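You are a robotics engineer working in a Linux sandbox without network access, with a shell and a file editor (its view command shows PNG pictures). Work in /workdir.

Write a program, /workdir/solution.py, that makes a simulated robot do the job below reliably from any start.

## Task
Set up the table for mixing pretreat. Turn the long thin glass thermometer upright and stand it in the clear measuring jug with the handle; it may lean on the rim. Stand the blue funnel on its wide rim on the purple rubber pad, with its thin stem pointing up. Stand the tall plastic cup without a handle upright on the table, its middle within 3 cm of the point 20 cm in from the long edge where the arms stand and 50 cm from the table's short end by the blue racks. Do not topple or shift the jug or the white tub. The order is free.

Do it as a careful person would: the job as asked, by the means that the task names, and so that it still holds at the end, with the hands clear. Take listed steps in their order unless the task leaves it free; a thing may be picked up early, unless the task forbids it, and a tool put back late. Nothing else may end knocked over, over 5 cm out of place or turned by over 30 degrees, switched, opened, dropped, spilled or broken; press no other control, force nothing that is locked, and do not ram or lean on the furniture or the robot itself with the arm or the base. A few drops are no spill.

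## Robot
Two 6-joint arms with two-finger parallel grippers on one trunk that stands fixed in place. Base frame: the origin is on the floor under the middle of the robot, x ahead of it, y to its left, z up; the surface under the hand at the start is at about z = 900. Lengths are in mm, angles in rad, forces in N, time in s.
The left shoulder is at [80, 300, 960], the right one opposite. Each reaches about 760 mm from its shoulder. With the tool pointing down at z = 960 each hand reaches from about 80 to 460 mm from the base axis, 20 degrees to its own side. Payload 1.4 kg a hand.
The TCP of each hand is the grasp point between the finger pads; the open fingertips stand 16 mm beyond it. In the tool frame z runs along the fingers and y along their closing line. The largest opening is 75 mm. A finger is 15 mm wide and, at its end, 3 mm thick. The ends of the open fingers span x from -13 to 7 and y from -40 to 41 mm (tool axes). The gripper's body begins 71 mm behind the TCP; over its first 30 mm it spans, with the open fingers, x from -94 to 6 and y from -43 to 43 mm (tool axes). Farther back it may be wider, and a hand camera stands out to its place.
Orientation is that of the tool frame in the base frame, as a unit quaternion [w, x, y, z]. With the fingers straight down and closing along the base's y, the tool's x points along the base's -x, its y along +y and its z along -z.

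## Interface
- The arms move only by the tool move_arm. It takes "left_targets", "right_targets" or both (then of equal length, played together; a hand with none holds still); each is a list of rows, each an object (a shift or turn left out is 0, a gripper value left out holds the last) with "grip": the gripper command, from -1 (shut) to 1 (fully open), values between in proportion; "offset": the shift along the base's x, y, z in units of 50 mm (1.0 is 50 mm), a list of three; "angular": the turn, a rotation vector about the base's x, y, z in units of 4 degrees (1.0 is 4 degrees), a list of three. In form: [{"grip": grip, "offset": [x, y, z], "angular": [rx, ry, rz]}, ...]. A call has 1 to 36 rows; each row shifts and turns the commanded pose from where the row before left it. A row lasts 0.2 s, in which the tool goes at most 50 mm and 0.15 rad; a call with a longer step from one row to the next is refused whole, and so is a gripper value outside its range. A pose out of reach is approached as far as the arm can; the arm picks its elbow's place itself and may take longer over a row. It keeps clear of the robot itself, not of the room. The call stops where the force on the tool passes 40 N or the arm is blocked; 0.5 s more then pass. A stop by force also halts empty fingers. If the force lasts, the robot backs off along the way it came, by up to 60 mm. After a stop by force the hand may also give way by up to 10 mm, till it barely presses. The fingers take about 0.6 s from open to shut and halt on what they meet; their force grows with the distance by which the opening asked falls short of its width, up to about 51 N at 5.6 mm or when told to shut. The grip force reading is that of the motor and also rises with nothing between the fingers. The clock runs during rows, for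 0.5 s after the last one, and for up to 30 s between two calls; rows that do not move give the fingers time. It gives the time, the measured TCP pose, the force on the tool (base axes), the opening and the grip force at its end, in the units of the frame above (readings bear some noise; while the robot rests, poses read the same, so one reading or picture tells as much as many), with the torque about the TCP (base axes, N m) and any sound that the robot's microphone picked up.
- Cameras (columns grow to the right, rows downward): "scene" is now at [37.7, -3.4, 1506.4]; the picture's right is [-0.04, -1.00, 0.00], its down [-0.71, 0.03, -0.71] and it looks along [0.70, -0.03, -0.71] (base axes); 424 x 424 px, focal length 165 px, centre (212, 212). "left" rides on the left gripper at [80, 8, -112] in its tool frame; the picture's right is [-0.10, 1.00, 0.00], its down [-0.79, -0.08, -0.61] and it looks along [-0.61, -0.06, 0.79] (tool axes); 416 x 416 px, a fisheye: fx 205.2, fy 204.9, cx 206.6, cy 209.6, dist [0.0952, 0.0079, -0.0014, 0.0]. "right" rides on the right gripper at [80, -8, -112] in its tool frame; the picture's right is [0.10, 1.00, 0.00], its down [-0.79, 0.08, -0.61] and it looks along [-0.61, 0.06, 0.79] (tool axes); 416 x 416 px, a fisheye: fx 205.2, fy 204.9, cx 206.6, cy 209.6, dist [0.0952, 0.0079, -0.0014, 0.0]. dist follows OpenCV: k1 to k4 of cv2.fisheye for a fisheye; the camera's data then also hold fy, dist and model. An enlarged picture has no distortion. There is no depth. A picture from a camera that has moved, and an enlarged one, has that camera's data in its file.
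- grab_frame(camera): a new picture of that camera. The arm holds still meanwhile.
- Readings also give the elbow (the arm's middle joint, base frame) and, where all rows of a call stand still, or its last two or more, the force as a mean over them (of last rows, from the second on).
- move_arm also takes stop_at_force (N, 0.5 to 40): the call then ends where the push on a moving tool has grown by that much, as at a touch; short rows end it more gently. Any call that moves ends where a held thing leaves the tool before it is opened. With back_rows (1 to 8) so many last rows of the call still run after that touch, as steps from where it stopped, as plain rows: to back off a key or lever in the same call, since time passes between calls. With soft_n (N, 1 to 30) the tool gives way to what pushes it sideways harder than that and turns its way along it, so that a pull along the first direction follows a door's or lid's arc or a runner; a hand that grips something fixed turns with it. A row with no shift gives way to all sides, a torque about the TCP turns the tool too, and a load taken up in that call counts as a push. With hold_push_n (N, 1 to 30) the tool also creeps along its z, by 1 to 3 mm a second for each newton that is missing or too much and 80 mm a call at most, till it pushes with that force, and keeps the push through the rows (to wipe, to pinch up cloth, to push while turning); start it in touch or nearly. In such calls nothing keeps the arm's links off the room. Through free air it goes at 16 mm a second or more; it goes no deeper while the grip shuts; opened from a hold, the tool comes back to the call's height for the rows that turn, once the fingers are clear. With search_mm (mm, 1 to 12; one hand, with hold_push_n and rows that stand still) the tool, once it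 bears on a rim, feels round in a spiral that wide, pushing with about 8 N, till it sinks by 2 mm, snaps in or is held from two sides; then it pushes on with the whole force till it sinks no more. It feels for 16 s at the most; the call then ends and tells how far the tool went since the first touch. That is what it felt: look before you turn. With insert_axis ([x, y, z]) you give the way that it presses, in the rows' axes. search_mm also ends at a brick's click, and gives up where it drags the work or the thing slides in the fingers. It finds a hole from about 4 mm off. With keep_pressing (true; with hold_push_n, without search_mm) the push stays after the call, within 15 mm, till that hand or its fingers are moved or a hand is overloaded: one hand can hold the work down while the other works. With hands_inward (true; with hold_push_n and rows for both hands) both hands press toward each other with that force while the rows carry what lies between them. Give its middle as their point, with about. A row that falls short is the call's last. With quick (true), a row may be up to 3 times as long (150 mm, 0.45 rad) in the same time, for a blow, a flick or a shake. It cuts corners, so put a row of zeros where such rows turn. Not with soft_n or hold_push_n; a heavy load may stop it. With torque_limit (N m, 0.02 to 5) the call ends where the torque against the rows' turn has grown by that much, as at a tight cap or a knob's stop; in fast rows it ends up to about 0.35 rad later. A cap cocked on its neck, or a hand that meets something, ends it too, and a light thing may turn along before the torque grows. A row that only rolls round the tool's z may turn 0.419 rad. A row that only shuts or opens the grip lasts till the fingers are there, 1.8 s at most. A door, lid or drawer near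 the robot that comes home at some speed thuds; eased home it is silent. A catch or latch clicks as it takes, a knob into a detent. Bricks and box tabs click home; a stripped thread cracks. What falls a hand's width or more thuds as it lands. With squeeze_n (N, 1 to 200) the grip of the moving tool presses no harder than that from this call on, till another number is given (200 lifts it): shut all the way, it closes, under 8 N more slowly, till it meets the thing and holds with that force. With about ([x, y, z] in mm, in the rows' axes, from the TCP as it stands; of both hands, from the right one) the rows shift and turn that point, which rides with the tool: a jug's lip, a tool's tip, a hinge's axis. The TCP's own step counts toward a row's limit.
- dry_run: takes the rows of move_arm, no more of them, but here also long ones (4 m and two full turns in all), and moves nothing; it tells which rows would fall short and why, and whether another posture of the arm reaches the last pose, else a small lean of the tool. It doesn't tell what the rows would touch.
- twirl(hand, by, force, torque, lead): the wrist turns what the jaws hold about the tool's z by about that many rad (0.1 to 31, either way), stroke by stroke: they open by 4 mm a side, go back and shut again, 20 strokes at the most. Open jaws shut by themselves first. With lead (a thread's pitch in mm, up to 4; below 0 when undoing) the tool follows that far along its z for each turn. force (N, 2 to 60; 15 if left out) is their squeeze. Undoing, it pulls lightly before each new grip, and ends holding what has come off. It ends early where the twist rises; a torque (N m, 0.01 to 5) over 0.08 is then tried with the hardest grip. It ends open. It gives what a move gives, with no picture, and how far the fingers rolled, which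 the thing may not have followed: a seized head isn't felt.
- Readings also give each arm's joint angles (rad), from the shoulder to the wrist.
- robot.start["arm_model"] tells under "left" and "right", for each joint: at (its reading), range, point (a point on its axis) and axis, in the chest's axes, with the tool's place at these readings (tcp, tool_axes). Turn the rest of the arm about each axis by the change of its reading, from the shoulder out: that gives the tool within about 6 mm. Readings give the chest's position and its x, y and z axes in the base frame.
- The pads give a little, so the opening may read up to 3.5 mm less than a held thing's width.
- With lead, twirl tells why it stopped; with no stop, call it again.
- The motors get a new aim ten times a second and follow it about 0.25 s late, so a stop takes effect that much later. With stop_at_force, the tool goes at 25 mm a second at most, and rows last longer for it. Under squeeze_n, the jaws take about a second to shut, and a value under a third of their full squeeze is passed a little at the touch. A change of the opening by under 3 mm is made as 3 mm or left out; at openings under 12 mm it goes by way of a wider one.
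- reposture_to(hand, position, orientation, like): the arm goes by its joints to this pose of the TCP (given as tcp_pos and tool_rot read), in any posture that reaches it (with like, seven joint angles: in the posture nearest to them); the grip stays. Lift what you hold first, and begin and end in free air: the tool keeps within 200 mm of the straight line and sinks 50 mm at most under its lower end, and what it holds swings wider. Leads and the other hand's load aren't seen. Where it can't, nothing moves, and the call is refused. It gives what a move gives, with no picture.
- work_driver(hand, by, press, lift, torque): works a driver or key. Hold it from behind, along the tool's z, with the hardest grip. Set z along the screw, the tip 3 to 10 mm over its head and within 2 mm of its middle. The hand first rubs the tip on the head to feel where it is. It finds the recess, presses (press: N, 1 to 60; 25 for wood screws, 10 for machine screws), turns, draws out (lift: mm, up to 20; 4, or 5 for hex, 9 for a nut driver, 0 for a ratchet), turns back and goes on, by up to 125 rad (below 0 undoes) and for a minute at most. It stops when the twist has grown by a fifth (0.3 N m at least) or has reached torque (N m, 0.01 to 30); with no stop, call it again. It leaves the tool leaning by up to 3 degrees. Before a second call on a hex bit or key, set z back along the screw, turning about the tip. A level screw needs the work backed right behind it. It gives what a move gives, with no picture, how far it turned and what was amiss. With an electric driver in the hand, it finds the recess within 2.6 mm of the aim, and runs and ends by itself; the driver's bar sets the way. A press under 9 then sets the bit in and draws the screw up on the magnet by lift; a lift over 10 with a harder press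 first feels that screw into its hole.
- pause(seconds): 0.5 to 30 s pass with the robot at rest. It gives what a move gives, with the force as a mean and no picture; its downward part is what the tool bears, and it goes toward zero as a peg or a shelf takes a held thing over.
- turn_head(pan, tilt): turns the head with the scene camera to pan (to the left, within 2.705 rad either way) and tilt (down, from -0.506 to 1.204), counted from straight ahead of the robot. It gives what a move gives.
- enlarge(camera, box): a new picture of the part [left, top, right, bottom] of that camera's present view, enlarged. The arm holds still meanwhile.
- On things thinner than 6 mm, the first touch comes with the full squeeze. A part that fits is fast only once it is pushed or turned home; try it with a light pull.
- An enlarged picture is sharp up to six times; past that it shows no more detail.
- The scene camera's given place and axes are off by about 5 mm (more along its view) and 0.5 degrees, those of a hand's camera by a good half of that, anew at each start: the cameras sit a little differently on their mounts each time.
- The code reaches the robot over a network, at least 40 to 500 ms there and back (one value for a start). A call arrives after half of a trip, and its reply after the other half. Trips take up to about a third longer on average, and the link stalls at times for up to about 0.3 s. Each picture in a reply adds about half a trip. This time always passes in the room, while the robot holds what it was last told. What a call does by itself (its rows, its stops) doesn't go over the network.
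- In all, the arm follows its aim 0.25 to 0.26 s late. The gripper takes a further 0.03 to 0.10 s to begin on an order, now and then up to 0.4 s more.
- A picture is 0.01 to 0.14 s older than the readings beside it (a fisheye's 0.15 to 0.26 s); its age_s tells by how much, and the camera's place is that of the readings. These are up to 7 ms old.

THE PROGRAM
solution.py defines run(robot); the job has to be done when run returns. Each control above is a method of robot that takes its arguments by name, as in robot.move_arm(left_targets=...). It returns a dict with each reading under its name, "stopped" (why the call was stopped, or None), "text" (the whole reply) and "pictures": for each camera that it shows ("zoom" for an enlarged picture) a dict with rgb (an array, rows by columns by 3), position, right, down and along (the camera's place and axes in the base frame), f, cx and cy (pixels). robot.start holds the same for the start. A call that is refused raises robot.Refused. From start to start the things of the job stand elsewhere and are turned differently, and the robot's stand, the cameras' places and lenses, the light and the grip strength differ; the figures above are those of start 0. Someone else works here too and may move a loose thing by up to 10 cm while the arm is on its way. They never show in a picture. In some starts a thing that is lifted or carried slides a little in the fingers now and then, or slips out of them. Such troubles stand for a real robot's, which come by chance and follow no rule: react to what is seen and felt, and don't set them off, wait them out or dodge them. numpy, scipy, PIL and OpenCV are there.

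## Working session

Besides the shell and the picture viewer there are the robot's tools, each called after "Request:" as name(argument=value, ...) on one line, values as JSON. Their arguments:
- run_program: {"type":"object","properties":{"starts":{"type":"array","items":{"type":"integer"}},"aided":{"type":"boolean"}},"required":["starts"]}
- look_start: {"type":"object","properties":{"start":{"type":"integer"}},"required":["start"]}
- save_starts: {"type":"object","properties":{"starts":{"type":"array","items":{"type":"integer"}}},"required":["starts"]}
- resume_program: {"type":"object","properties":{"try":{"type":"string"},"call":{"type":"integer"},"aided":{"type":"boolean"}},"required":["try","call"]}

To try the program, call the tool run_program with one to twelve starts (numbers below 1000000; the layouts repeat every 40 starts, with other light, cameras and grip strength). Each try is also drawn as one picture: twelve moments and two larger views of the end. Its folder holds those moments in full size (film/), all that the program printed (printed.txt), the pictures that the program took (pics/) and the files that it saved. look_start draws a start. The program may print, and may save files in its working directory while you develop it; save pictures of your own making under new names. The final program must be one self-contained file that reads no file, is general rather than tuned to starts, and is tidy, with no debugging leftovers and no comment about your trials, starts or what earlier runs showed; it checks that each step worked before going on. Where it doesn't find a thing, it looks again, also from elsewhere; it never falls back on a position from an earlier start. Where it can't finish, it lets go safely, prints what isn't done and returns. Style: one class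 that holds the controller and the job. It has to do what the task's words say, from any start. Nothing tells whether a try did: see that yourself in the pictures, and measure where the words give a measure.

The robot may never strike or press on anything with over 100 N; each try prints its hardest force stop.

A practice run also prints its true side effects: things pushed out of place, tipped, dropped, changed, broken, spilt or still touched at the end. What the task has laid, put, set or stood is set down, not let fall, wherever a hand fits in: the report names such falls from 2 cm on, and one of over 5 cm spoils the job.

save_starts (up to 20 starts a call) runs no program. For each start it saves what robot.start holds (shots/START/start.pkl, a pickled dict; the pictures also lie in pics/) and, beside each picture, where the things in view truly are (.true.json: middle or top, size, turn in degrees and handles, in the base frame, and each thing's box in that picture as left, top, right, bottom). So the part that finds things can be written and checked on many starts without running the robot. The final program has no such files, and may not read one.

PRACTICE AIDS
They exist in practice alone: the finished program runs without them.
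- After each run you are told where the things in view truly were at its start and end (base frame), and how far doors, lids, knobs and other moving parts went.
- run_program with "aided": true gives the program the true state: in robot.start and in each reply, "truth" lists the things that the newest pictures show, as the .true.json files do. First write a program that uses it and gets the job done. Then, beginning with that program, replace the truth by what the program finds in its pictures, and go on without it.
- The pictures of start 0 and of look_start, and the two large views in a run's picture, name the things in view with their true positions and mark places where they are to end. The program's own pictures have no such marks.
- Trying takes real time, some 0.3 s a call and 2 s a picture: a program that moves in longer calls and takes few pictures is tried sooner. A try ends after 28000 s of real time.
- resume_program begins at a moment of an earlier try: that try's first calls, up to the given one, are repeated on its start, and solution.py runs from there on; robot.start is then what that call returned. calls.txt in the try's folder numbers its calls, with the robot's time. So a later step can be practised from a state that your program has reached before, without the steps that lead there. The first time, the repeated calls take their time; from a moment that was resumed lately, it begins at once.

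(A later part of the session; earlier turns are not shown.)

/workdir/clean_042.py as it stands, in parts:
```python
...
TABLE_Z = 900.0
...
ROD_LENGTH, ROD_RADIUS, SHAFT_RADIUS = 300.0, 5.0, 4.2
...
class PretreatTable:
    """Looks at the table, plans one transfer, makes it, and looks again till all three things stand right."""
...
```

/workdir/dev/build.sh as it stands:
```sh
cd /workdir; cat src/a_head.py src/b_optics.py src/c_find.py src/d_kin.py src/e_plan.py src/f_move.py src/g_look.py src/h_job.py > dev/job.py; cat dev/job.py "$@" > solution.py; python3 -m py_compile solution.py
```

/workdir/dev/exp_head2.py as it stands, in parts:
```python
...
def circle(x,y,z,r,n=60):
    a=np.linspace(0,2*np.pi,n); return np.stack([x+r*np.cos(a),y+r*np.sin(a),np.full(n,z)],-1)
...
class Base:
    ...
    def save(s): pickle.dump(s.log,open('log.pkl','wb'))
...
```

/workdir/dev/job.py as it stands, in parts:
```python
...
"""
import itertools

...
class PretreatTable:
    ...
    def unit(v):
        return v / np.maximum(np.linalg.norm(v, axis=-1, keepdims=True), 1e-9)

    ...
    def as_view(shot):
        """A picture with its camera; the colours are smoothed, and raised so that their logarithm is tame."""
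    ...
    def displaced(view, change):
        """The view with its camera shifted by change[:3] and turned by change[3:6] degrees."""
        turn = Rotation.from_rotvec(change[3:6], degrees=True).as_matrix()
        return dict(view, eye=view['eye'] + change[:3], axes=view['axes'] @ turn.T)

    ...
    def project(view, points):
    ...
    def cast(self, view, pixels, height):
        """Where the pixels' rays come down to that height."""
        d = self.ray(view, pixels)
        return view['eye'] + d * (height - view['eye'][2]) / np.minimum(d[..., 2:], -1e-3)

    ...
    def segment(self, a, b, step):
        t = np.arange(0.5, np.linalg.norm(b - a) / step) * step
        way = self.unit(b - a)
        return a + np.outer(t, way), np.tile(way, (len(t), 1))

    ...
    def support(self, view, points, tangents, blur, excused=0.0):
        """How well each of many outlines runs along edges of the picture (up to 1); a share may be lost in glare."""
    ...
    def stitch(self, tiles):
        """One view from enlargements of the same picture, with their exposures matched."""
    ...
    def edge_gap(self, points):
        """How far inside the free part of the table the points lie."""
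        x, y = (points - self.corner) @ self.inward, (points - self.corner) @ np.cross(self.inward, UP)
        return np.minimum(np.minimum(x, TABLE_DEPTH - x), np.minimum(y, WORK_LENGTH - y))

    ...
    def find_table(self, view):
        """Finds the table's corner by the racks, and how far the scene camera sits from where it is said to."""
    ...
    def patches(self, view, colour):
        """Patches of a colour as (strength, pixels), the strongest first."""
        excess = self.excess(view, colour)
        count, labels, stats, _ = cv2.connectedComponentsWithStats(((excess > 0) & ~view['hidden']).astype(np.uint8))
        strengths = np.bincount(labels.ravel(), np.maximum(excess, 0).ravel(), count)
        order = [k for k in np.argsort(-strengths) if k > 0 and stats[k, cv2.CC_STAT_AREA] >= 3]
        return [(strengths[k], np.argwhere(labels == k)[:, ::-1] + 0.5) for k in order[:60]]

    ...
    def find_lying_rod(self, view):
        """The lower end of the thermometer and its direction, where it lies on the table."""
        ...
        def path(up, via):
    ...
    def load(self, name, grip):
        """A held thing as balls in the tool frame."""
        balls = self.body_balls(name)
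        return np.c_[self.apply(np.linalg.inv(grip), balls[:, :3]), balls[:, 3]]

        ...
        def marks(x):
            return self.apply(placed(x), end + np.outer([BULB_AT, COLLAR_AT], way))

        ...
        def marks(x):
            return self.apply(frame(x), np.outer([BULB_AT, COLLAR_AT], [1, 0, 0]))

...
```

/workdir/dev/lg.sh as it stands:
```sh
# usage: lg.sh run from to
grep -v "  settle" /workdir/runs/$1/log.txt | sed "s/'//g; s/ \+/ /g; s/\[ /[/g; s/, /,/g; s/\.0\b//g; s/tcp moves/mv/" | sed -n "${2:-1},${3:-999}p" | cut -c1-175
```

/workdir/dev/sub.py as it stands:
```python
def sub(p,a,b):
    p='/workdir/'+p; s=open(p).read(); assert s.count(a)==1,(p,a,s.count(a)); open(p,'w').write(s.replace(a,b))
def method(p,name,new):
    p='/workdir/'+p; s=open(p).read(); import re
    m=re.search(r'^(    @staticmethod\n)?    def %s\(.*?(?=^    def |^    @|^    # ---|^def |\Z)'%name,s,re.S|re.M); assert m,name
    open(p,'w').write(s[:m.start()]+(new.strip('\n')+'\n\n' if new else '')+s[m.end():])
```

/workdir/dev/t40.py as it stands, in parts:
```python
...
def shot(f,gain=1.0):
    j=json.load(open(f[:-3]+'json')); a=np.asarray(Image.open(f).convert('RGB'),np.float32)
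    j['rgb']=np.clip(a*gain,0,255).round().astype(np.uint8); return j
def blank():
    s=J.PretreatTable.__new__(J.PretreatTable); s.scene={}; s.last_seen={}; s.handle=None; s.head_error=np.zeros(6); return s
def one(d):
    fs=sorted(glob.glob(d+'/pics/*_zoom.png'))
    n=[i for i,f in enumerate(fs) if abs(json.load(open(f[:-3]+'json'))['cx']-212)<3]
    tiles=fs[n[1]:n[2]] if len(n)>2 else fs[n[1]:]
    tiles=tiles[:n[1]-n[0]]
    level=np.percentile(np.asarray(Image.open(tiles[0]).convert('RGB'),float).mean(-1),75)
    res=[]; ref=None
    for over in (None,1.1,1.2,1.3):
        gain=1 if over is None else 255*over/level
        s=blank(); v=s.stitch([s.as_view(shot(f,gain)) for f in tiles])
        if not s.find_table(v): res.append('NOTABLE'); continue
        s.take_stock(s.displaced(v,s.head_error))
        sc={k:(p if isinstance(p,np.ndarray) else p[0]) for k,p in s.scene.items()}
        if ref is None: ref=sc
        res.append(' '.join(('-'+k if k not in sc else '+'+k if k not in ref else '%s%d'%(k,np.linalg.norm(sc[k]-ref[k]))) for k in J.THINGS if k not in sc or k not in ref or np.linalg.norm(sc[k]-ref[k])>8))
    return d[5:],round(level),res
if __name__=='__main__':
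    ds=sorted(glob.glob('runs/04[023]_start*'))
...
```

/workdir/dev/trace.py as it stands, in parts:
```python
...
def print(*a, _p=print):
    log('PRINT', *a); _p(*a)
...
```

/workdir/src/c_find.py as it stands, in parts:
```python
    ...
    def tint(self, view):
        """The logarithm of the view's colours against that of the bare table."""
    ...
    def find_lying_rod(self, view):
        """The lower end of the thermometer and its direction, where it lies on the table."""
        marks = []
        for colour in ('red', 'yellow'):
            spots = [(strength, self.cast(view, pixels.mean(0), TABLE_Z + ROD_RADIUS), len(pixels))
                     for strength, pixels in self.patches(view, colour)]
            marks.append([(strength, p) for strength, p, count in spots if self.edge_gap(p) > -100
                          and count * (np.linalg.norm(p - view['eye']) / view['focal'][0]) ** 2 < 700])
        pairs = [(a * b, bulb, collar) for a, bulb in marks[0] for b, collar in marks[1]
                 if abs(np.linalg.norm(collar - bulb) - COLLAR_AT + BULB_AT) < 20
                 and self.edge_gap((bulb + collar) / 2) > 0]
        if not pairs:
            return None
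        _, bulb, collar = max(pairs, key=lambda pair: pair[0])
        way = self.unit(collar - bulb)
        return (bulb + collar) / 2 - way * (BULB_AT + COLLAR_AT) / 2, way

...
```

```bash
cd /workdir && sh dev/lg.sh 047_start2039 | cut -c1-200; echo; sh dev/lg.sh 047_start2069 | tail -14; ls runs/047_start2069/pics | grep png | tail -42 | tr '\n' ' '
```

```text
#13 22s gauge left [-0.3 -3.4 4.5 -4.8 -1. -0.3] [98. 99. 75.]
#17 31s gauge right [-0.5 2.1 -2.4 2.7 -2. 3.8] [91. 75. 94.]
#22 37s SURVEY {pad: [446,244,912,100,7,0],rod: [314,55,905,78,-62,0],funnel: [689,-115,900],cup: [685,259,900],jug: [485,-273,900],tub: [937,-24,900]} []
#22 37s MAKE funnel right cost 0.6 tilt 22 [-1.9 0. 106.7] to [445.8 244. 912. ]
#25 57s sight [-0.9 2.2 -2.6 3.5 -1.8 3.2] [0.2 9.5] [91. 41. 87.] mv [-0.1 -5. -1.6] 
#27 61s sight [-0.9 2.1 -2.6 3.5 -1.9 3.2] [-1.5 1. ] [86. 41. 83.] mv [-0.1 -0.3 0.8] 
#33 70s shut w 14.9 16.6
#36 73s held [-2 2 1 -1 0 87] True foot [667.7 -108. 945.7] tilt 1 w 14.9 
#38 78s held [-1 -1 0 0 0 84] True foot [432.7 225.2 956. ] tilt 1 w 14.8 
#42 85s touch True [447.9 246.2 1018.7] err [3.3 2.5 3.2] calls 3
#50 97s SURVEY {pad: [445,242,912,100,7,0],rod: [314,54,905,78,-62,0],funnel: [457,229,912],cup: [685,259,900],jug: [485,-273,900],tub: [937,-24,900]} [funnel]
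#50 97s MAKE rod left cost 1.5 tilt 62 [198.3 0. 12.7] to [365.5 151.6 905. -0. -1. 0. ]
#53 111s sight [-0.5 -1.6 2.4 -2.7 0.2 -1.3] [4. 3.8] [yellow] [68.] mv [-6.2 -2.7 -7.5] 
#56 114s sight [-0.5 -1.9 2.8 -3.1 0.3 -0.9] [0.3 2.8] [yellow] [66.] mv [0.3 -0.3 1.1] 
#59 118s touch True [473.5 -62.1 917.7] err [-1.3 -1. 1. ] calls 2
#60 118s sight [-0.5 -1.7 2.6 -2.9 0.3 -0.7] [-0.3 -0.1] [yellow] [70.] mv [0.2 0. 0.2] 
#61 122s shut w 9.7 23.4
#68 136s touch True [365.5 -46.3 917.7] err [4.4 -3.7 -1.3] calls 3
#76 147s SURVEY {pad: [445,242,912,100,7,0],rod: [377,145,905,0,-100,0],funnel: [457,229,912],cup: [685,259,900],jug: [485,-273,900],tub: [937,-24,900]} [funnel]
#76 147s MAKE cup left cost 0.2 tilt 32 [-1.8 47. 137. ] to [505.6 -8.6 900. ]
#79 157s sight [-0.7 -2.8 4.5 -5. -1.3 0. ] [4.2 4.2] [76. 83. 78.] mv [2.1 -3.5 -5.9] 
#81 160s sight [-0.8 -2.4 4.2 -4.6 -1.3 0.1] [2.1 1.9] [75. 66. 46.] mv [0.5 -0.6 -2.4] 
#86 168s shut w 4 24.7
#89 170s held [5 1 -1 2 -2 59] [5 1 -2 2 -2 60] True foot [678.7 262.6 927.9] tilt 3 w 4 
#91 175s held [-3 2 7 0 1 56] [-6 1 4 -8 1 52] True foot [491.5 3.8 931.6] tilt 3 w 4 
#94 182s touch True [520.7 32.2 1031.1] err [2.6 -1.9 2.4] calls 2
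#102 192s SURVEY {pad: [445,242,912,100,7,0],rod: [377,145,905,0,-100,0],funnel: [457,228,912],cup: [516,-25,900],jug: [485,-273,900],tub: [937,-24,900]} [cup,funnel]
#102 192s MAKE rod left cost 3.7 tilt 75 [201.6 0. 12.6] to [484.5 -273.4 900. 0. 0. 1. ]
#105 202s sight [-0.3 -3.5 4.6 -4.9 -1.1 -0.1] [-0.4 -0. ] [] [64.] mv [0.5 -0. 0.2] 
#107 204s sight [-0.3 -3.3 4.4 -4.7 -1.1 -0.1] [2.8 -1.5] [yellow] [52.] mv [-0.3 0.2 -0.7] 
#111 210s touch True [380.1 -58.4 917.6] err [0.4 0.3 5.6] calls 2
#112 210s sight [-0.3 -2.3 3.3 -3.8 -0.9 -0.7] [0.6 3.3] [yellow] [63.] mv [-0.1 -1. 2.3] 
#113 214s shut w 9.8 29.5
#118 227s jug at [484. -273.2] [-0.6 0.1] 
#119 227s rod [-14.4 -10.5 -1.7] [-1.2 -1.7] 2 end-jug [4.7 -4.7 174. ] way [-10.9 6.5] mid [472.2 -268.1 1222.8] 
#124 238s touch True [461.7 -230.9 1124.9] err [-0.8 1.5 -6.1] calls 3
#126 239s rod [0.2 -0.7 -5.4] [0. 0.1] 2 end-jug [-7.6 4.8 4.7] way [-7.3 7.6] mid [465.4 -257.1 1053.9] 
#141 259s SURVEY {pad: [445,242,912,100,7,0],funnel: [459,230,912],cup: [516,-25,900],jug: [485,-273,900],tub: [937,-24,900],rod: [485,-273,900,-26,20,94]} [cup,funnel,rod]
PRINT The table is set.

#130 252s SURVEY {pad: [556,326,912,-81,59,0],rod: [511,177,905,1,-100,0],funnel: [558,326,912],cup: [644,-45,900],jug: [570,-328,900],tub: [964,231,900]} [cup,funnel]
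#130 252s MAKE rod right cost 3.7 tilt 75 [232.9 -1.7 12.4] to [570.5 -328.4 900. 0. 0. 1. ]
#134 267s sight [-0.2 -3.2 3.7 -2.5 -3.2 2.2] [1. -2.6] [yellow] [59.] mv [-1.1 2. -2.3] 
#137 269s sight [-0.2 -3.2 3.6 -2.5 -3.2 2.1] [-0.1 -1.5] [yellow] [56.] mv [-0. 0.1 -0.1] 
#140 276s touch True [512.2 -59.5 917.4] err [-2.7 1. 10.1] calls 2
#141 276s sight [-0.2 -0.8 1.1 -0.1 -2.5 2.4] [-3.3 4. ] [yellow] [61.] mv [0.9 -0.5 1.2] 
#142 281s shut w 10.2 24.7
#146 292s jug at [569.5 -327.9] [-1. 0.5] 
#147 292s rod [9.2 -3.1 -0.4] [-2.6 0.8] 2 end-jug [10.9 -6.9 191.5] way [-10.3 -4.7] mid [564.9 -341.7 1240.5] 
#151 297s rod [-2. -0.7 0.5] [0.2 0.2] 2 end-jug [-4.5 -1.2 174.3] way [-3.1 -7.2] mid [560.4 -339.9 1223.8] 
#157 309s touch True [532.3 -348. 1137.1] err [1.4 -0.5 -11.7] calls 4
#159 310s rod [-0.7 1.5 4.8] [-1.1 0.2] 2 end-jug [-5.1 -9.6 3.4] way [-10.3 -5.7] mid [548.9 -346. 1052.3] 
#173 326s SURVEY {pad: [556,326,912,-81,59,0],rod: [1075,466,905,76,-65,0],funnel: [558,326,912],cup: [644,-45,900],jug: [570,-328,900],tub: [964,231,900]} [cup,funnel]
PRINT Not done: the thermometer does not stand in the jug
030_zoom.png 034_left.png 036_left.png 046_zoom.png 047_zoom.png 048_zoom.png 053_left.png 056_left.png 065_left.png 068_left.png 080_zoom.png 081_zoom.png 083_zoom.png 087_left.png 091_zoom.png 092_zoom.png 093_zoom.png 097_left.png 101_left.png 107_left.png 125_zoom.png 126_zoom.png 127_zoom.png 131_left.png 134_left.png 137_left.png 144_left.png 147_left.png 157_zoom.png 158_zoom.png 159_zoom.png 164_right.png 167_right.png 171_right.png 177_zoom.png 178_zoom.png 183_zoom.png 191_zoom.png 204_zoom.png 205_zoom.png 206_zoom.png 207_zoom.png 
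```

```bash
cd /workdir && python3 - <<'E'
import sys; sys.path.insert(0,'dev')
from t40 import *
d='runs/047_start2069/pics/'
s=blank(); first=sorted(glob.glob(d+'*_zoom.png'))[:3]; print(first)
s.find_table(s.stitch([s.as_view(shot(f)) for f in first]))
v=s.displaced(s.stitch([s.as_view(shot(d+f+'_zoom.png')) for f in ('204','205','206')]),s.head_error)
r=s.find_lying_rod(v); print(r, s.corner)
im=np.ascontiguousarray((v['rgb']-12).clip(0,255).astype(np.uint8))
for k in (8.5,281.5):
    p=s.project(v,r[0]+k*r[1]); cv2.circle(im,tuple(int(a) for a in p),9,(255,0,255),1); print(p,s.edge_gap(r[0]+k*r[1]))
for c in ('red','yellow'): print(c,[(round(float(a),1),len(p),p.mean(0).round().tolist()) for a,p in s.patches(v,c)[:8]])
Image.fromarray(im).save('dev/v1.png')
E
```

```text
['runs/047_start2069/pics/013_zoom.png', 'runs/047_start2069/pics/014_zoom.png', 'runs/047_start2069/pics/015_zoom.png']
(array([1075.23882001,  466.36125965,  905.        ]), array([ 0.76293663, -0.64647327,  0.        ])) [445.59067418 454.32782776 900.        ]
[294.06533996  67.53120628] -6.270391850093872
[381.73617032  26.45538767] -78.34313045758142
red [(73.4, 301, [110.0, 237.0]), (13.5, 97, [165.0, 162.0]), (3.6, 33, [145.0, 166.0]), (2.1, 18, [156.0, 154.0]), (1.3, 22, [97.0, 248.0]), (1.3, 21, [383.0, 28.0]), (1.2, 15, [155.0, 183.0]), (0.8, 18, [302.0, 54.0])]
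yellow [(373.7, 10110, [196.0, 13.0]), (32.8, 132, [811.0, 98.0]), (3.6, 27, [249.0, 109.0]), (1.1, 27, [381.0, 27.0]), (0.8, 22, [319.0, 27.0]), (0.1, 4, [280.0, 28.0])]
```

View /workdir/dev/v1.png

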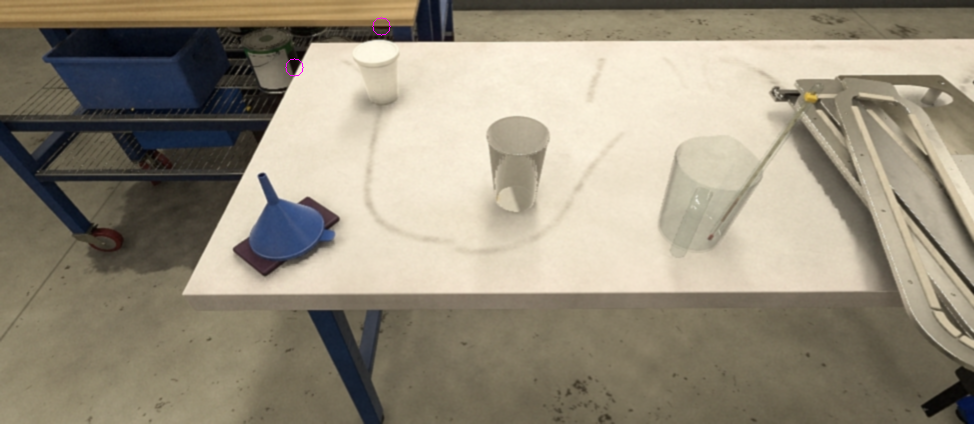

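```bash
cd /workdir && cat > dev/t44.py <<'E'
import sys; sys.path.insert(0,'dev')
from t40 import *
def groups(d):
    fs=sorted(glob.glob(d+'/pics/*_zoom.png')); js=[json.load(open(f[:-3]+'json')) for f in fs]
    n=sum(1 for _ in __import__('itertools').takewhile(lambda j:j['f']==js[0]['f'],js[:3]))
    out=[]
    for i in range(len(fs)-2):
        if all(js[i+k]['f']==js[k]['f'] and js[i+k]['cx']==js[k]['cx'] and js[i+k]['cy']==js[k]['cy'] for k in range(3)): out.append(fs[i:i+3])
    return out
def one(d):
    gs=groups(d)
    if len(gs)<2: return []
    s=blank()
    if not s.find_table(s.stitch([s.as_view(shot(f)) for f in gs[0]])): return []
    res=[]
    for g in gs[1:]:
        view=s.displaced(s.stitch([s.as_view(shot(f)) for f in g]),s.head_error); marks=[]
        for colour in ('red','yellow'):
            m=[]
            for st,px in s.patches(view,colour):
                p=s.cast(view,px.mean(0),905); a=(np.linalg.norm(p-view['eye'])/view['focal'][0])**2
                if s.edge_gap(p)>-100 and len(px)*a<700: m.append((st,st*a,p,float(view['rgb'][int(px.mean(0)[1]),int(px.mean(0)[0])].max())))
            marks.append(m)
        pairs=sorted([(a[0]*b[0],a,b) for a in marks[0] for b in marks[1] if abs(np.linalg.norm(a[2]-b[2])-273)<20 and s.edge_gap((a[2]+b[2])/2)>0],key=lambda p:-p[0])
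        for k,(w,a,b) in enumerate(pairs):
            way=s.unit(b[2]-a[2]); axis,t=s.segment(a[2]+15*way,b[2]-15*way,5); ac=4.2*s.unit(np.cross(way,view['eye']-a[2]))
            sup=max(s.support(view,(np.vstack([axis+ac,axis-ac])+u*ac/4.2)[None],np.vstack([t,t])[None],0.9)[0] for u in (-2,0,2))
            res.append((d[5:],os.path.basename(g[0])[:3],k,a[1],b[1],a[3],b[3],s.edge_gap(a[2]),s.edge_gap(b[2]),sup))
    return res
if __name__=='__main__':
    ds=sorted(glob.glob('runs/03[3459]_start*')+glob.glob('runs/04[0237]_start*'))
    with Pool(2) as p: R=sum(p.map(one,ds),[])
    import pickle; pickle.dump(R,open('dev/t44.pkl','wb')); print(len(R))
    f=lambda r:'%s %s #%d red %.1f yel %.1f bright %.0f %.0f gap %.0f %.0f sup %.2f'%r
    print('others'); [print(f(r)) for r in R if r[2]>0][:12]
    top=[r for r in R if r[2]==0]
    for c in (3,4,9): print('lowest',c); [print(f(r)) for r in sorted(top,key=lambda r:r[c])[:7]]
E
time python3 dev/t44.py | head -60
```

```text
490
others
047_start2069 046 #1 red 0.2 yel 8.2 bright 30 88 gap -4 -76 sup 0.27
047_start2069 091 #1 red 0.4 yel 12.3 bright 30 86 gap -3 -76 sup 0.28
047_start2069 157 #1 red 3.1 yel 11.8 bright 32 86 gap -5 -76 sup 0.28
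lowest 3
040_start2002 060 #0 red 0.4 yel 13.3 bright 119 165 gap 259 238 sup 0.83
040_start2002 026 #0 red 0.5 yel 13.1 bright 119 164 gap 259 238 sup 0.83
047_start2066 278 #0 red 0.5 yel 10.5 bright 143 189 gap 288 54 sup 0.78
040_start2002 041 #0 red 0.5 yel 13.0 bright 119 164 gap 259 238 sup 0.84
047_start2066 215 #0 red 0.5 yel 9.1 bright 140 198 gap 285 52 sup 0.74
039_start86 135 #0 red 0.5 yel 11.0 bright 160 235 gap 295 63 sup 0.76
047_start2042 140 #0 red 0.6 yel 12.6 bright 151 213 gap 260 239 sup 0.78
lowest 4
042_start2017 041 #0 red 9.5 yel 3.6 bright 148 185 gap 126 184 sup 0.69
042_start2017 028 #0 red 9.5 yel 3.8 bright 150 184 gap 126 184 sup 0.70
043_start2029 067 #0 red 13.7 yel 5.0 bright 175 175 gap -23 190 sup 0.69
043_start2029 100 #0 red 13.3 yel 5.1 bright 174 174 gap -23 190 sup 0.68
043_start2029 026 #0 red 13.4 yel 5.2 bright 154 173 gap -23 190 sup 0.67
034_start46 063 #0 red 3.2 yel 5.2 bright 157 202 gap 107 183 sup 0.59
043_start2029 045 #0 red 12.9 yel 5.3 bright 156 173 gap -23 190 sup 0.67
lowest 9
043_start2030 178 #0 red 0.9 yel 11.3 bright 210 246 gap 330 97 sup 0.13
043_start2030 126 #0 red 1.0 yel 12.0 bright 208 250 gap 284 51 sup 0.16
043_start2030 151 #0 red 0.6 yel 10.5 bright 205 246 gap 277 43 sup 0.17
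047_start2030 129 #0 red 1.8 yel 10.3 bright 208 249 gap 283 51 sup 0.17
047_start2030 065 #0 red 2.2 yel 21.6 bright 210 244 gap 241 -7 sup 0.17
047_start2030 101 #0 red 0.9 yel 21.6 bright 209 244 gap 239 -7 sup 0.17
047_start2030 026 #0 red 2.2 yel 21.1 bright 211 243 gap 241 -7 sup 0.17
real	0m50.017s
user	1m29.708s
sys	0m2.847s
```

```bash
cd /workdir && python3 - <<'E'
import sys; sys.path.insert(0,'dev')
from sub import *
sub('src/c_find.py','''        marks = []
        for colour in ('red', 'yellow'):
            spots = [(strength, self.cast(view, pixels.mean(0), TABLE_Z + ROD_RADIUS), len(pixels))
                     for strength, pixels in self.patches(view, colour)]
''','''        marks, lit = [], dict(view, hidden=view['hidden'] | (self.tint(view)[..., 0] < -1.2))
        for colour in ('red', 'yellow'):
            spots = [(strength, self.cast(view, pixels.mean(0), TABLE_Z + ROD_RADIUS), len(pixels))
                     for strength, pixels in self.patches(lit, colour)]
''')
E
sh dev/build.sh dev/trace.py; cat > dev/t45.py <<'E'
import sys; sys.path.insert(0,'dev'); sys.path.insert(0,'.')
from t44 import *
import clean_042 as O
def two(d):
    gs=groups(d); s=blank(); out=[]
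    if len(gs)<2 or not s.find_table(s.stitch([s.as_view(shot(f)) for f in gs[0]])): return []
    for g in gs[1:]:
        view=s.displaced(s.stitch([s.as_view(shot(f)) for f in g]),s.head_error)
        a,b=O.PretreatTable.find_lying_rod(s,view),s.find_lying_rod(view)
        out.append(None if (a is None)==(b is None) and (a is None or np.linalg.norm(a[0]-b[0])<2) else (d,g[0][-12:],a,b))
    return out
if __name__=='__main__':
    with Pool(2) as p: R=sum(p.map(two,sorted(glob.glob('runs/03[3459]_start*')+glob.glob('runs/04[0237]_start*'))),[])
    print(len(R),[r for r in R if r])
E
python3 dev/t45.py; python3 dev/sm.py runs/047_start20{26,66,28,37} | cut -c1-200
```

```text
624 [('runs/047_start2069', '204_zoom.png', (array([1075.23882001,  466.36125965,  905.        ]), array([ 0.76293663, -0.64647327,  0.        ])), None)]
047_start2026 gl(-0.3 -0.8 1.1 -0.6 -1.9 -3.1|97 99 95) gr(0.4 2.7 -2.7 3.7 2.6 -3.|98 83 98) 
  rod l t75: s61/1 s61/0 T-1/2 s59/0 w9.9 T-0/2 
  funnel l t8: s90/7 s85/1 w15.0 T-2/3 
  rod l t62: s64/3 s66/0 T-3/3 s68/1 w9.9 T1/2 
  rod r t75: s71/2 s65/1 T0/2 s72/0 w10.2 T-3/3 
  cup l t22: s70/5 s74/1 w5.4 T1/2 
  cup r t40: s83/5 s85/1 w4.4 T-3/3
047_start2066 gl(-0.6 0. 0.3 -0.8 -2.4 -3.3|96 97 95) gr(0.5 1.7 -1.9 3.3 2.6 -2.9|97 84 95) 
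  SW cup l-1 D771: s51/8 s46/4 
  SW cup l-1 D768: s60/3 s49/0 
  SW cup l1 D764: s55/2 s57/2 
  SW cup l-1 D759: s55/3 s48/1 
  SW cup l1 D750: s56/2 s60/1 
  SW cup l-1 D740: s56/3 s56/0 
  SW cup l1 D722: s55/3 s55/1 
  funnel l t14: s89/1 s83/2 w15.7 T-1/3 
  rod l t62: s56/2 s61/0 T-4/3 s57/1 w9.9 T2/2 
  rod r t75: s57/1 s57/0 T4/2 s59/1 w10.2 !the held thing left the tool; the commanded pose is now the  
  rod r t75: s58/2 s62/0 T4/2 s63/0 w10.2 !the held thing left the tool; the commanded pose is now the  
  rod r t75: s53/2 s3/0 !the right hand does not see the rod where it was 
  rod r t77: s57/2 s59/0 T2/2 s55/0 w9.9 T-3/3 
  cup l t22: s66/2 s59/2 w5.8 T2/2
047_start2028 gl(0.8 -5.4 5.6 -5.2 1.4 1.4|97 98 84) gr(-0. 0.7 -0.7 0.5 -0.2 -1.3|94 92 80) 
  rod r t50: s82/2 s87/0 T-3/3 s87/1 w9.7 T1/2 
  funnel r t4: s89/2 s86/1 w15.5 T2/2 
  funnel l t32: s90/6 s87/2 w15.9 T7/2 
  rod r t75: s68/0 s65/0 T-3/3 s54/0 w9.8 T-2/3 
  cup l t26: s58/15 REV s58/1 s55/10 s68/3 w4.3 T-2/3 
  rod r t90: s58/0 s57/0 T-2/3 s56/0 w10.0 T-7/3
047_start2037 gl(-0.3 1.7 -2. 1.6 0. 1.7|94 94 77) gr(-0.1 0.3 -0. 0.8 0.6 7.|97 77 96) 
  SW cup l1 D742: s62/5 s56/2 
  SW cup l-1 D728: s56/4 s57/1 
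  SW cup l1 D708: s71/4 s54/2 
  rod r t75: s68/3 s14/0 !the right hand does not see the rod where it was 
  rod r t75: s66/4 s71/0 T-3/3 s59/0 w9.8 T3/2 
  funnel r t8: s88/5 s82/0 w15.5 T2/2 
  rod r t75: s65/3 s72/0 T-3/3 s52/0 w9.7 T-2/3 
  cup l t22: s65/5 s63/1 w4.8 T4/2 
  cup r t40: s81/3 s83/1 w3.3 T-1/3 
  rod r t90: s68/3 s64/0 T-2/3 s68/0 w9.8 T-4/3
```

Request:
run_program(starts=[4017,4022,4023,4026,4028,4037,4002,4015,4016,4024,4025,4033], aided=false)

```text
start 4017: the program ran to its end; ended at 363 s after 201 calls; force stops 0; side effects: none; picture: runs/048_start4017/film.png
truly, at the start (base frame, mm): lab thermometer middle [507.0, -211.0, 905.0], turned 78.0 degrees; measuring jug middle [693.0, -313.0, 972.0], turned 112.0 degrees; funnel middle [710.0, -85.0, 962.0], turned 41.0 degrees; rubber pad middle [640.0, 201.0, 906.0], turned -94.0 degrees; plastic cup middle [797.0, 100.0, 970.0], turned 0.0 degrees; white table far end top [730.0, -170.0, 900.0], turned 0.0 degrees; white ink tub middle [1040.0, -100.0, 954.0], turned -23.0 degrees
truly, at the end (base frame, mm): lab thermometer middle [647.0, -329.0, 1053.0], turned -175.0 degrees; measuring jug middle [693.0, -313.0, 972.0], turned 113.0 degrees; funnel middle [643.0, 206.0, 974.0], turned 66.0 degrees; rubber pad middle [640.0, 201.0, 906.0], turned -94.0 degrees; plastic cup middle [560.0, -157.0, 970.0], turned -60.0 degrees; white table far end top [730.0, -170.0, 900.0], turned 0.0 degrees; white ink tub middle [1040.0, -100.0, 954.0], turned -23.0 degrees
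The table is set.

start 4022: the program ran to its end; ended at 449 s after 228 calls; force stops 0; side effects: none; picture: runs/048_start4022/film.png
truly, at the start (base frame, mm): lab thermometer middle [477.0, -67.0, 905.0], turned -118.0 degrees; measuring jug middle [547.0, -429.0, 972.0], turned -144.0 degrees; funnel middle [802.0, -131.0, 962.0], turned 79.0 degrees; rubber pad middle [477.0, 209.0, 906.0], turned -57.0 degrees; plastic cup middle [827.0, 170.0, 970.0], turned 42.0 degrees; white table far end top [780.0, -220.0, 900.0], turned 0.0 degrees; white ink tub middle [977.0, 41.0, 954.0], turned 60.0 degrees
truly, at the end (base frame, mm): lab thermometer middle [508.0, -420.0, 1053.0], turned -172.0 degrees; measuring jug middle [547.0, -429.0, 972.0], turned -144.0 degrees; funnel middle [468.0, 210.0, 974.0], turned 125.0 degrees; rubber pad middle [477.0, 209.0, 906.0], turned -57.0 degrees; plastic cup middle [599.0, -203.0, 970.0], turned -7.0 degrees; white ink tub middle [977.0, 41.0, 954.0], turned 60.0 degrees
The table is set.

start 4023: the program ran to its end; ended at 486 s after 256 calls; force stops 0; side effects: none; picture: runs/048_start4023/film.png
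truly, at the start (base frame, mm): lab thermometer middle [437.0, -204.0, 905.0], turned -132.0 degrees; measuring jug middle [501.0, -494.0, 972.0], turned -5.0 degrees; funnel middle [830.0, -271.0, 962.0], turned 62.0 degrees; rubber pad middle [516.0, 132.0, 906.0], turned -90.0 degrees; plastic cup middle [796.0, 115.0, 970.0], turned 32.0 degrees; white table far end top [680.0, -220.0, 900.0], turned 0.0 degrees; white ink tub middle [1006.0, -31.0, 954.0], turned 98.0 degrees; sleeve hoop middle [427.0, -804.0, 989.0], turned -16.0 degrees; sleeve hoop middle [443.0, -810.0, 974.0], turned 0.0 degrees
truly, at the end (base frame, mm): lab thermometer middle [445.0, -482.0, 1027.0], turned 151.0 degrees; measuring jug middle [501.0, -494.0, 972.0], turned -5.0 degrees; funnel middle [511.0, 126.0, 974.0], turned 129.0 degrees; rubber pad middle [516.0, 132.0, 906.0], turned -90.0 degrees; plastic cup middle [503.0, -206.0, 970.0], turned -20.0 degrees; white table far end top [680.0, -220.0, 900.0], turned 0.0 degrees; white ink tub middle [1006.0, -31.0, 954.0], turned 98.0 degrees
Moving the rod: the right hand does not see the rod where it was
The table is set.

start 4026: the program ran to its end; ended at 678 s after 380 calls; force stops 0; side effects: none; picture: runs/048_start4026/film.png
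truly, at the start (base frame, mm): lab thermometer middle [478.0, 28.0, 905.0], turned 107.0 degrees; measuring jug middle [492.0, -340.0, 972.0], turned -122.0 degrees; funnel middle [683.0, -75.0, 962.0], turned -106.0 degrees; rubber pad middle [627.0, 180.0, 906.0], turned 128.0 degrees; plastic cup middle [831.0, 288.0, 970.0], turned -80.0 degrees; white table far end top [780.0, -120.0, 900.0], turned 0.0 degrees; white ink tub middle [932.0, -11.0, 954.0], turned -90.0 degrees
truly, at the end (base frame, mm): lab thermometer middle [501.0, -275.0, 1053.0], turned 86.0 degrees; measuring jug middle [492.0, -340.0, 972.0], turned -122.0 degrees; funnel middle [619.0, 163.0, 974.0], turned -86.0 degrees; rubber pad middle [627.0, 180.0, 906.0], turned 128.0 degrees; plastic cup middle [604.0, -94.0, 970.0], turned -113.0 degrees; white ink tub middle [932.0, -11.0, 954.0], turned -90.0 degrees
Moving the rod: the left hand does not see the rod where it was
The table is set.

start 4028: the program ran to its end; ended at 373 s after 211 calls; force stops 0; side effects: none; picture: runs/048_start4028/film.png
truly, at the start (base frame, mm): lab thermometer middle [491.0, -91.0, 905.0], turned 48.0 degrees; measuring jug middle [668.0, -318.0, 972.0], turned 7.0 degrees; funnel middle [796.0, -84.0, 962.0], turned 141.0 degrees; rubber pad middle [566.0, 330.0, 906.0], turned 177.0 degrees; plastic cup middle [708.0, 95.0, 970.0], turned -114.0 degrees; white table far end top [730.0, -70.0, 900.0], turned 0.0 degrees; white ink tub middle [916.0, 133.0, 954.0], turned -178.0 degrees; sleeve hoop middle [477.0, -654.0, 989.0], turned -16.0 degrees; sleeve hoop middle [493.0, -660.0, 974.0], turned 0.0 degrees
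truly, at the end (base frame, mm): lab thermometer middle [590.0, -328.0, 1051.0], turned -162.0 degrees; measuring jug middle [667.0, -318.0, 972.0], turned 7.0 degrees; funnel middle [558.0, 322.0, 974.0], turned -140.0 degrees; rubber pad middle [566.0, 330.0, 906.0], turned 177.0 degrees; plastic cup middle [542.0, -63.0, 970.0], turned -140.0 degrees; white table far end top [730.0, -70.0, 900.0], turned 0.0 degrees; white ink tub middle [916.0, 133.0, 954.0], turned -178.0 degrees; sleeve hoop middle [477.0, -654.0, 989.0], turned -16.0 degrees
truly, parts that move: second cuff lock turns from 0 (shut) to 100 (open) degrees: -1 at the start, -1 to -1 on the way, -1 at the end
The table is set.

start 4037: the program ran to its end; ended at 492 s after 264 calls; force stops 0; side effects: none; picture: runs/048_start4037/film.png
truly, at the start (base frame, mm): lab thermometer middle [516.0, 0.0, 905.0], turned -148.0 degrees; measuring jug middle [574.0, -373.0, 972.0], turned 119.0 degrees; funnel middle [765.0, 2.0, 962.0], turned -178.0 degrees; rubber pad middle [505.0, 199.0, 906.0], turned 43.0 degrees; plastic cup middle [786.0, 141.0, 970.0], turned -7.0 degrees; white table far end top [780.0, -220.0, 900.0], turned 0.0 degrees; white ink tub middle [952.0, -15.0, 954.0], turned 54.0 degrees
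truly, at the end (base frame, mm): lab thermometer middle [539.0, -354.0, 1052.0], turned 154.0 degrees; measuring jug middle [574.0, -373.0, 972.0], turned 119.0 degrees; funnel middle [493.0, 197.0, 974.0], turned -147.0 degrees; rubber pad middle [505.0, 199.0, 906.0], turned 43.0 degrees; plastic cup middle [598.0, -200.0, 970.0], turned -69.0 degrees; white ink tub middle [952.0, -15.0, 954.0], turned 54.0 degrees
Drawing the funnel nearer: the left hand does not get beside it
The table is set.

start 4002: the program ran to its end; ended at 459 s after 235 calls; force stops 0; side effects: none; picture: runs/048_start4002/film.png
truly, at the start (base frame, mm): lab thermometer middle [666.0, -251.0, 905.0], turned 178.0 degrees; measuring jug middle [452.0, -507.0, 972.0], turned -53.0 degrees; funnel middle [681.0, -100.0, 962.0], turned 97.0 degrees; rubber pad middle [541.0, 85.0, 906.0], turned 104.0 degrees; plastic cup middle [815.0, 185.0, 970.0], turned 56.0 degrees; white table far end top [680.0, -220.0, 900.0], turned 0.0 degrees; white ink tub middle [920.0, -127.0, 954.0], turned 86.0 degrees; sleeve hoop middle [427.0, -804.0, 989.0], turned -16.0 degrees; sleeve hoop middle [443.0, -810.0, 974.0], turned 0.0 degrees
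truly, at the end (base frame, mm): lab thermometer middle [392.0, -495.0, 1053.0], turned -170.0 degrees; measuring jug middle [452.0, -507.0, 972.0], turned -53.0 degrees; funnel middle [537.0, 89.0, 974.0], turned 144.0 degrees; rubber pad middle [541.0, 85.0, 906.0], turned 104.0 degrees; plastic cup middle [507.0, -202.0, 970.0], turned 38.0 degrees; white table far end top [680.0, -220.0, 900.0], turned 0.0 degrees; white ink tub middle [920.0, -127.0, 954.0], turned 86.0 degrees
The table is set.

start 4015: the program ran to its end; ended at 354 s after 181 calls; force stops 0; side effects: none; picture: runs/048_start4015/film.png
truly, at the start (base frame, mm): lab thermometer middle [469.0, 17.0, 905.0], turned -121.0 degrees; measuring jug middle [655.0, -335.0, 972.0], turned 70.0 degrees; funnel middle [788.0, -82.0, 962.0], turned 58.0 degrees; rubber pad middle [579.0, 265.0, 906.0], turned 39.0 degrees; plastic cup middle [746.0, 116.0, 970.0], turned 175.0 degrees; white table far end top [680.0, -120.0, 900.0], turned 0.0 degrees; white ink tub middle [1025.0, -9.0, 954.0], turned 68.0 degrees; sleeve hoop middle [427.0, -704.0, 989.0], turned -16.0 degrees; sleeve hoop middle [443.0, -710.0, 974.0], turned 0.0 degrees; bar clamp middle [322.0, -904.0, 791.0], turned 0.0 degrees
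truly, at the end (base frame, mm): lab thermometer middle [598.0, -350.0, 1053.0], turned -174.0 degrees; measuring jug middle [655.0, -335.0, 972.0], turned 70.0 degrees; funnel middle [577.0, 269.0, 974.0], turned 91.0 degrees; rubber pad middle [579.0, 265.0, 906.0], turned 39.0 degrees; plastic cup middle [510.0, -104.0, 970.0], turned 91.0 degrees; white ink tub middle [1025.0, -9.0, 954.0], turned 68.0 degrees; sleeve hoop middle [427.0, -704.0, 989.0], turned -16.0 degrees; sleeve hoop middle [443.0, -710.0, 974.0], turned 0.0 degrees
truly, parts that move: second cuff lock turns from 0 (shut) to 100 (open) degrees: -1 at the start, -1 to -1 on the way, -1 at the end
The table is set.

start 4016: the program ran to its end; ended at 350 s after 187 calls; force stops 0; side effects: none; picture: runs/048_start4016/film.png
truly, at the start (base frame, mm): lab thermometer middle [464.0, -49.0, 905.0], turned -117.0 degrees; measuring jug middle [450.0, -296.0, 972.0], turned -180.0 degrees; funnel middle [653.0, 25.0, 962.0], turned -43.0 degrees; rubber pad middle [605.0, 318.0, 906.0], turned -25.0 degrees; plastic cup middle [797.0, 249.0, 970.0], turned 58.0 degrees; white table far end top [730.0, 30.0, 900.0], turned 0.0 degrees; white ink tub middle [869.0, 26.0, 954.0], turned 74.0 degrees; sleeve hoop middle [477.0, -554.0, 989.0], turned -16.0 degrees; sleeve hoop middle [493.0, -560.0, 974.0], turned 0.0 degrees; bar clamp middle [372.0, -754.0, 791.0], turned 0.0 degrees; clamp jaw middle [309.0, -754.0, 774.0], slid to 0.5 (shut 0.0, open -105.0); clamp trigger middle [237.0, -754.0, 691.0], turned to -0.0 degrees (shut 0.0, open 24.0); sleeve platen middle [523.0, -759.0, 941.0], turned 0.0 degrees
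truly, at the end (base frame, mm): lab thermometer middle [413.0, -297.0, 1053.0], turned -176.0 degrees; measuring jug middle [450.0, -296.0, 972.0], turned -180.0 degrees; funnel middle [616.0, 311.0, 974.0], turned -17.0 degrees; rubber pad middle [605.0, 318.0, 906.0], turned -25.0 degrees; plastic cup middle [551.0, 44.0, 970.0], turned -84.0 degrees; white table far end top [730.0, 30.0, 900.0], turned 0.0 degrees; white ink tub middle [869.0, 26.0, 954.0], turned 74.0 degrees; bar clamp middle [372.0, -754.0, 791.0], turned 0.0 degrees
truly, parts that move: clamp jaw slides from 0 (shut) to -105 (open) mm: 0.5 at the start, 0.5 to 0.5 on the way, 0.5 at the end; clamp trigger turns from 0 (shut) to 24 (open) degrees: -0 at the start, -0 to -0 on the way, -0 at the end
The table is set.

start 4024: the program ran to its end; ended at 573 s after 270 calls; force stops 2, the hardest at 40 N; side effects: none; picture: runs/048_start4024/film.png
truly, at the start (base frame, mm): lab thermometer middle [463.0, 9.0, 905.0], turned 77.0 degrees; measuring jug middle [662.0, -335.0, 972.0], turned -20.0 degrees; funnel middle [645.0, -52.0, 962.0], turned 96.0 degrees; rubber pad middle [619.0, 329.0, 906.0], turned -60.0 degrees; plastic cup middle [797.0, 325.0, 970.0], turned -170.0 degrees; white table far end top [780.0, -20.0, 900.0], turned 0.0 degrees; white ink tub middle [874.0, -20.0, 954.0], turned -131.0 degrees; sleeve hoop middle [527.0, -604.0, 989.0], turned -16.0 degrees; sleeve hoop middle [543.0, -610.0, 974.0], turned 0.0 degrees
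truly, at the end (base frame, mm): lab thermometer middle [606.0, -316.0, 1024.0], turned 157.0 degrees; measuring jug middle [662.0, -335.0, 972.0], turned -20.0 degrees; funnel middle [607.0, 327.0, 974.0], turned 131.0 degrees; rubber pad middle [619.0, 329.0, 906.0], turned -60.0 degrees; plastic cup middle [614.0, -1.0, 970.0], turned 178.0 degrees; white table far end top [780.0, -20.0, 900.0], turned 0.0 degrees; white ink tub middle [874.0, -20.0, 954.0], turned -131.0 degrees
truly, parts that move: second cuff lock turns from 0 (shut) to 100 (open) degrees: -1 at the start, -1 to -1 on the way, -1 at the end
Drawing the cup nearer: the left hand does not see the cup where it was
Drawing the cup nearer: the left arm stopped: stopped in row 4 (left hand): the force on the tool passed its limit at 40 N (the readings are from after the stop); the commanded pose is now the measured one
Drawing the cup nearer: the left arm stopped: stopped in row 2 (left hand): the force on the tool passed its limit at 40 N (the readings are from after the stop); the commanded pose is now the measured one
The table is set.

start 4025: the program ran to its end; ended at 286 s after 155 calls; force stops 0; side effects: none; picture: runs/048_start4025/film.png
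truly, at the start (base frame, mm): lab thermometer middle [440.0, 57.0, 905.0], turned -119.0 degrees; measuring jug middle [614.0, -260.0, 972.0], turned 88.0 degrees; funnel middle [751.0, -17.0, 962.0], turned 68.0 degrees; rubber pad middle [562.0, 292.0, 906.0], turned -126.0 degrees; plastic cup middle [766.0, 395.0, 970.0], turned -133.0 degrees; white table far end top [680.0, -20.0, 900.0], turned 0.0 degrees; white ink tub middle [936.0, 2.0, 954.0], turned 94.0 degrees; sleeve hoop middle [427.0, -604.0, 989.0], turned -16.0 degrees; sleeve hoop middle [443.0, -610.0, 974.0], turned 0.0 degrees; bar clamp middle [322.0, -804.0, 791.0], turned 0.0 degrees; sleeve platen middle [473.0, -809.0, 941.0], turned 0.0 degrees
truly, at the end (base frame, mm): lab thermometer middle [622.0, -315.0, 1026.0], turned -72.0 degrees; measuring jug middle [614.0, -261.0, 972.0], turned 88.0 degrees; funnel middle [555.0, 299.0, 974.0], turned 103.0 degrees; rubber pad middle [562.0, 292.0, 906.0], turned -126.0 degrees; plastic cup middle [509.0, -5.0, 970.0], turned -131.0 degrees; white table far end top [680.0, -20.0, 900.0], turned 0.0 degrees; white ink tub middle [936.0, 2.0, 954.0], turned 94.0 degrees; sleeve hoop middle [427.0, -604.0, 989.0], turned -16.0 degrees; bar clamp middle [322.0, -804.0, 791.0], turned 0.0 degrees; sleeve hoop middle [443.0, -610.0, 974.0], turned 0.0 degrees
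truly, parts that move: second cuff lock turns from 0 (shut) to 100 (open) degrees: -1 at the start, -1 to -1 on the way, -1 at the end
The table is set.

start 4033: the program ran to its end; ended at 302 s after 164 calls; force stops 0; side effects: none; picture: runs/048_start4033/film.png
truly, at the start (base frame, mm): lab thermometer middle [446.0, -18.0, 905.0], turned -116.0 degrees; measuring jug middle [617.0, -300.0, 972.0], turned 121.0 degrees; funnel middle [663.0, 77.0, 962.0], turned -82.0 degrees; rubber pad middle [571.0, 267.0, 906.0], turned 87.0 degrees; plastic cup middle [772.0, 386.0, 970.0], turned -39.0 degrees; white table far end top [730.0, -20.0, 900.0], turned 0.0 degrees; white ink tub middle [994.0, 124.0, 954.0], turned 84.0 degrees; sleeve hoop middle [477.0, -604.0, 989.0], turned -16.0 degrees; sleeve hoop middle [493.0, -610.0, 974.0], turned 0.0 degrees
truly, at the end (base frame, mm): lab thermometer middle [572.0, -314.0, 1053.0], turned -173.0 degrees; measuring jug middle [616.0, -301.0, 972.0], turned 120.0 degrees; funnel middle [573.0, 251.0, 974.0], turned -62.0 degrees; rubber pad middle [571.0, 267.0, 906.0], turned 87.0 degrees; plastic cup middle [551.0, -7.0, 970.0], turned -27.0 degrees; white table far end top [730.0, -20.0, 900.0], turned 0.0 degrees; white ink tub middle [994.0, 124.0, 954.0], turned 84.0 degrees; bar clamp middle [372.0, -804.0, 791.0], turned 0.0 degrees; sleeve hoop middle [477.0, -604.0, 989.0], turned -16.0 degrees
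truly, parts that move: second cuff lock turns from 0 (shut) to 100 (open) degrees: -1 at the start, -1 to -1 on the way, -1 at the end
The table is set.
```

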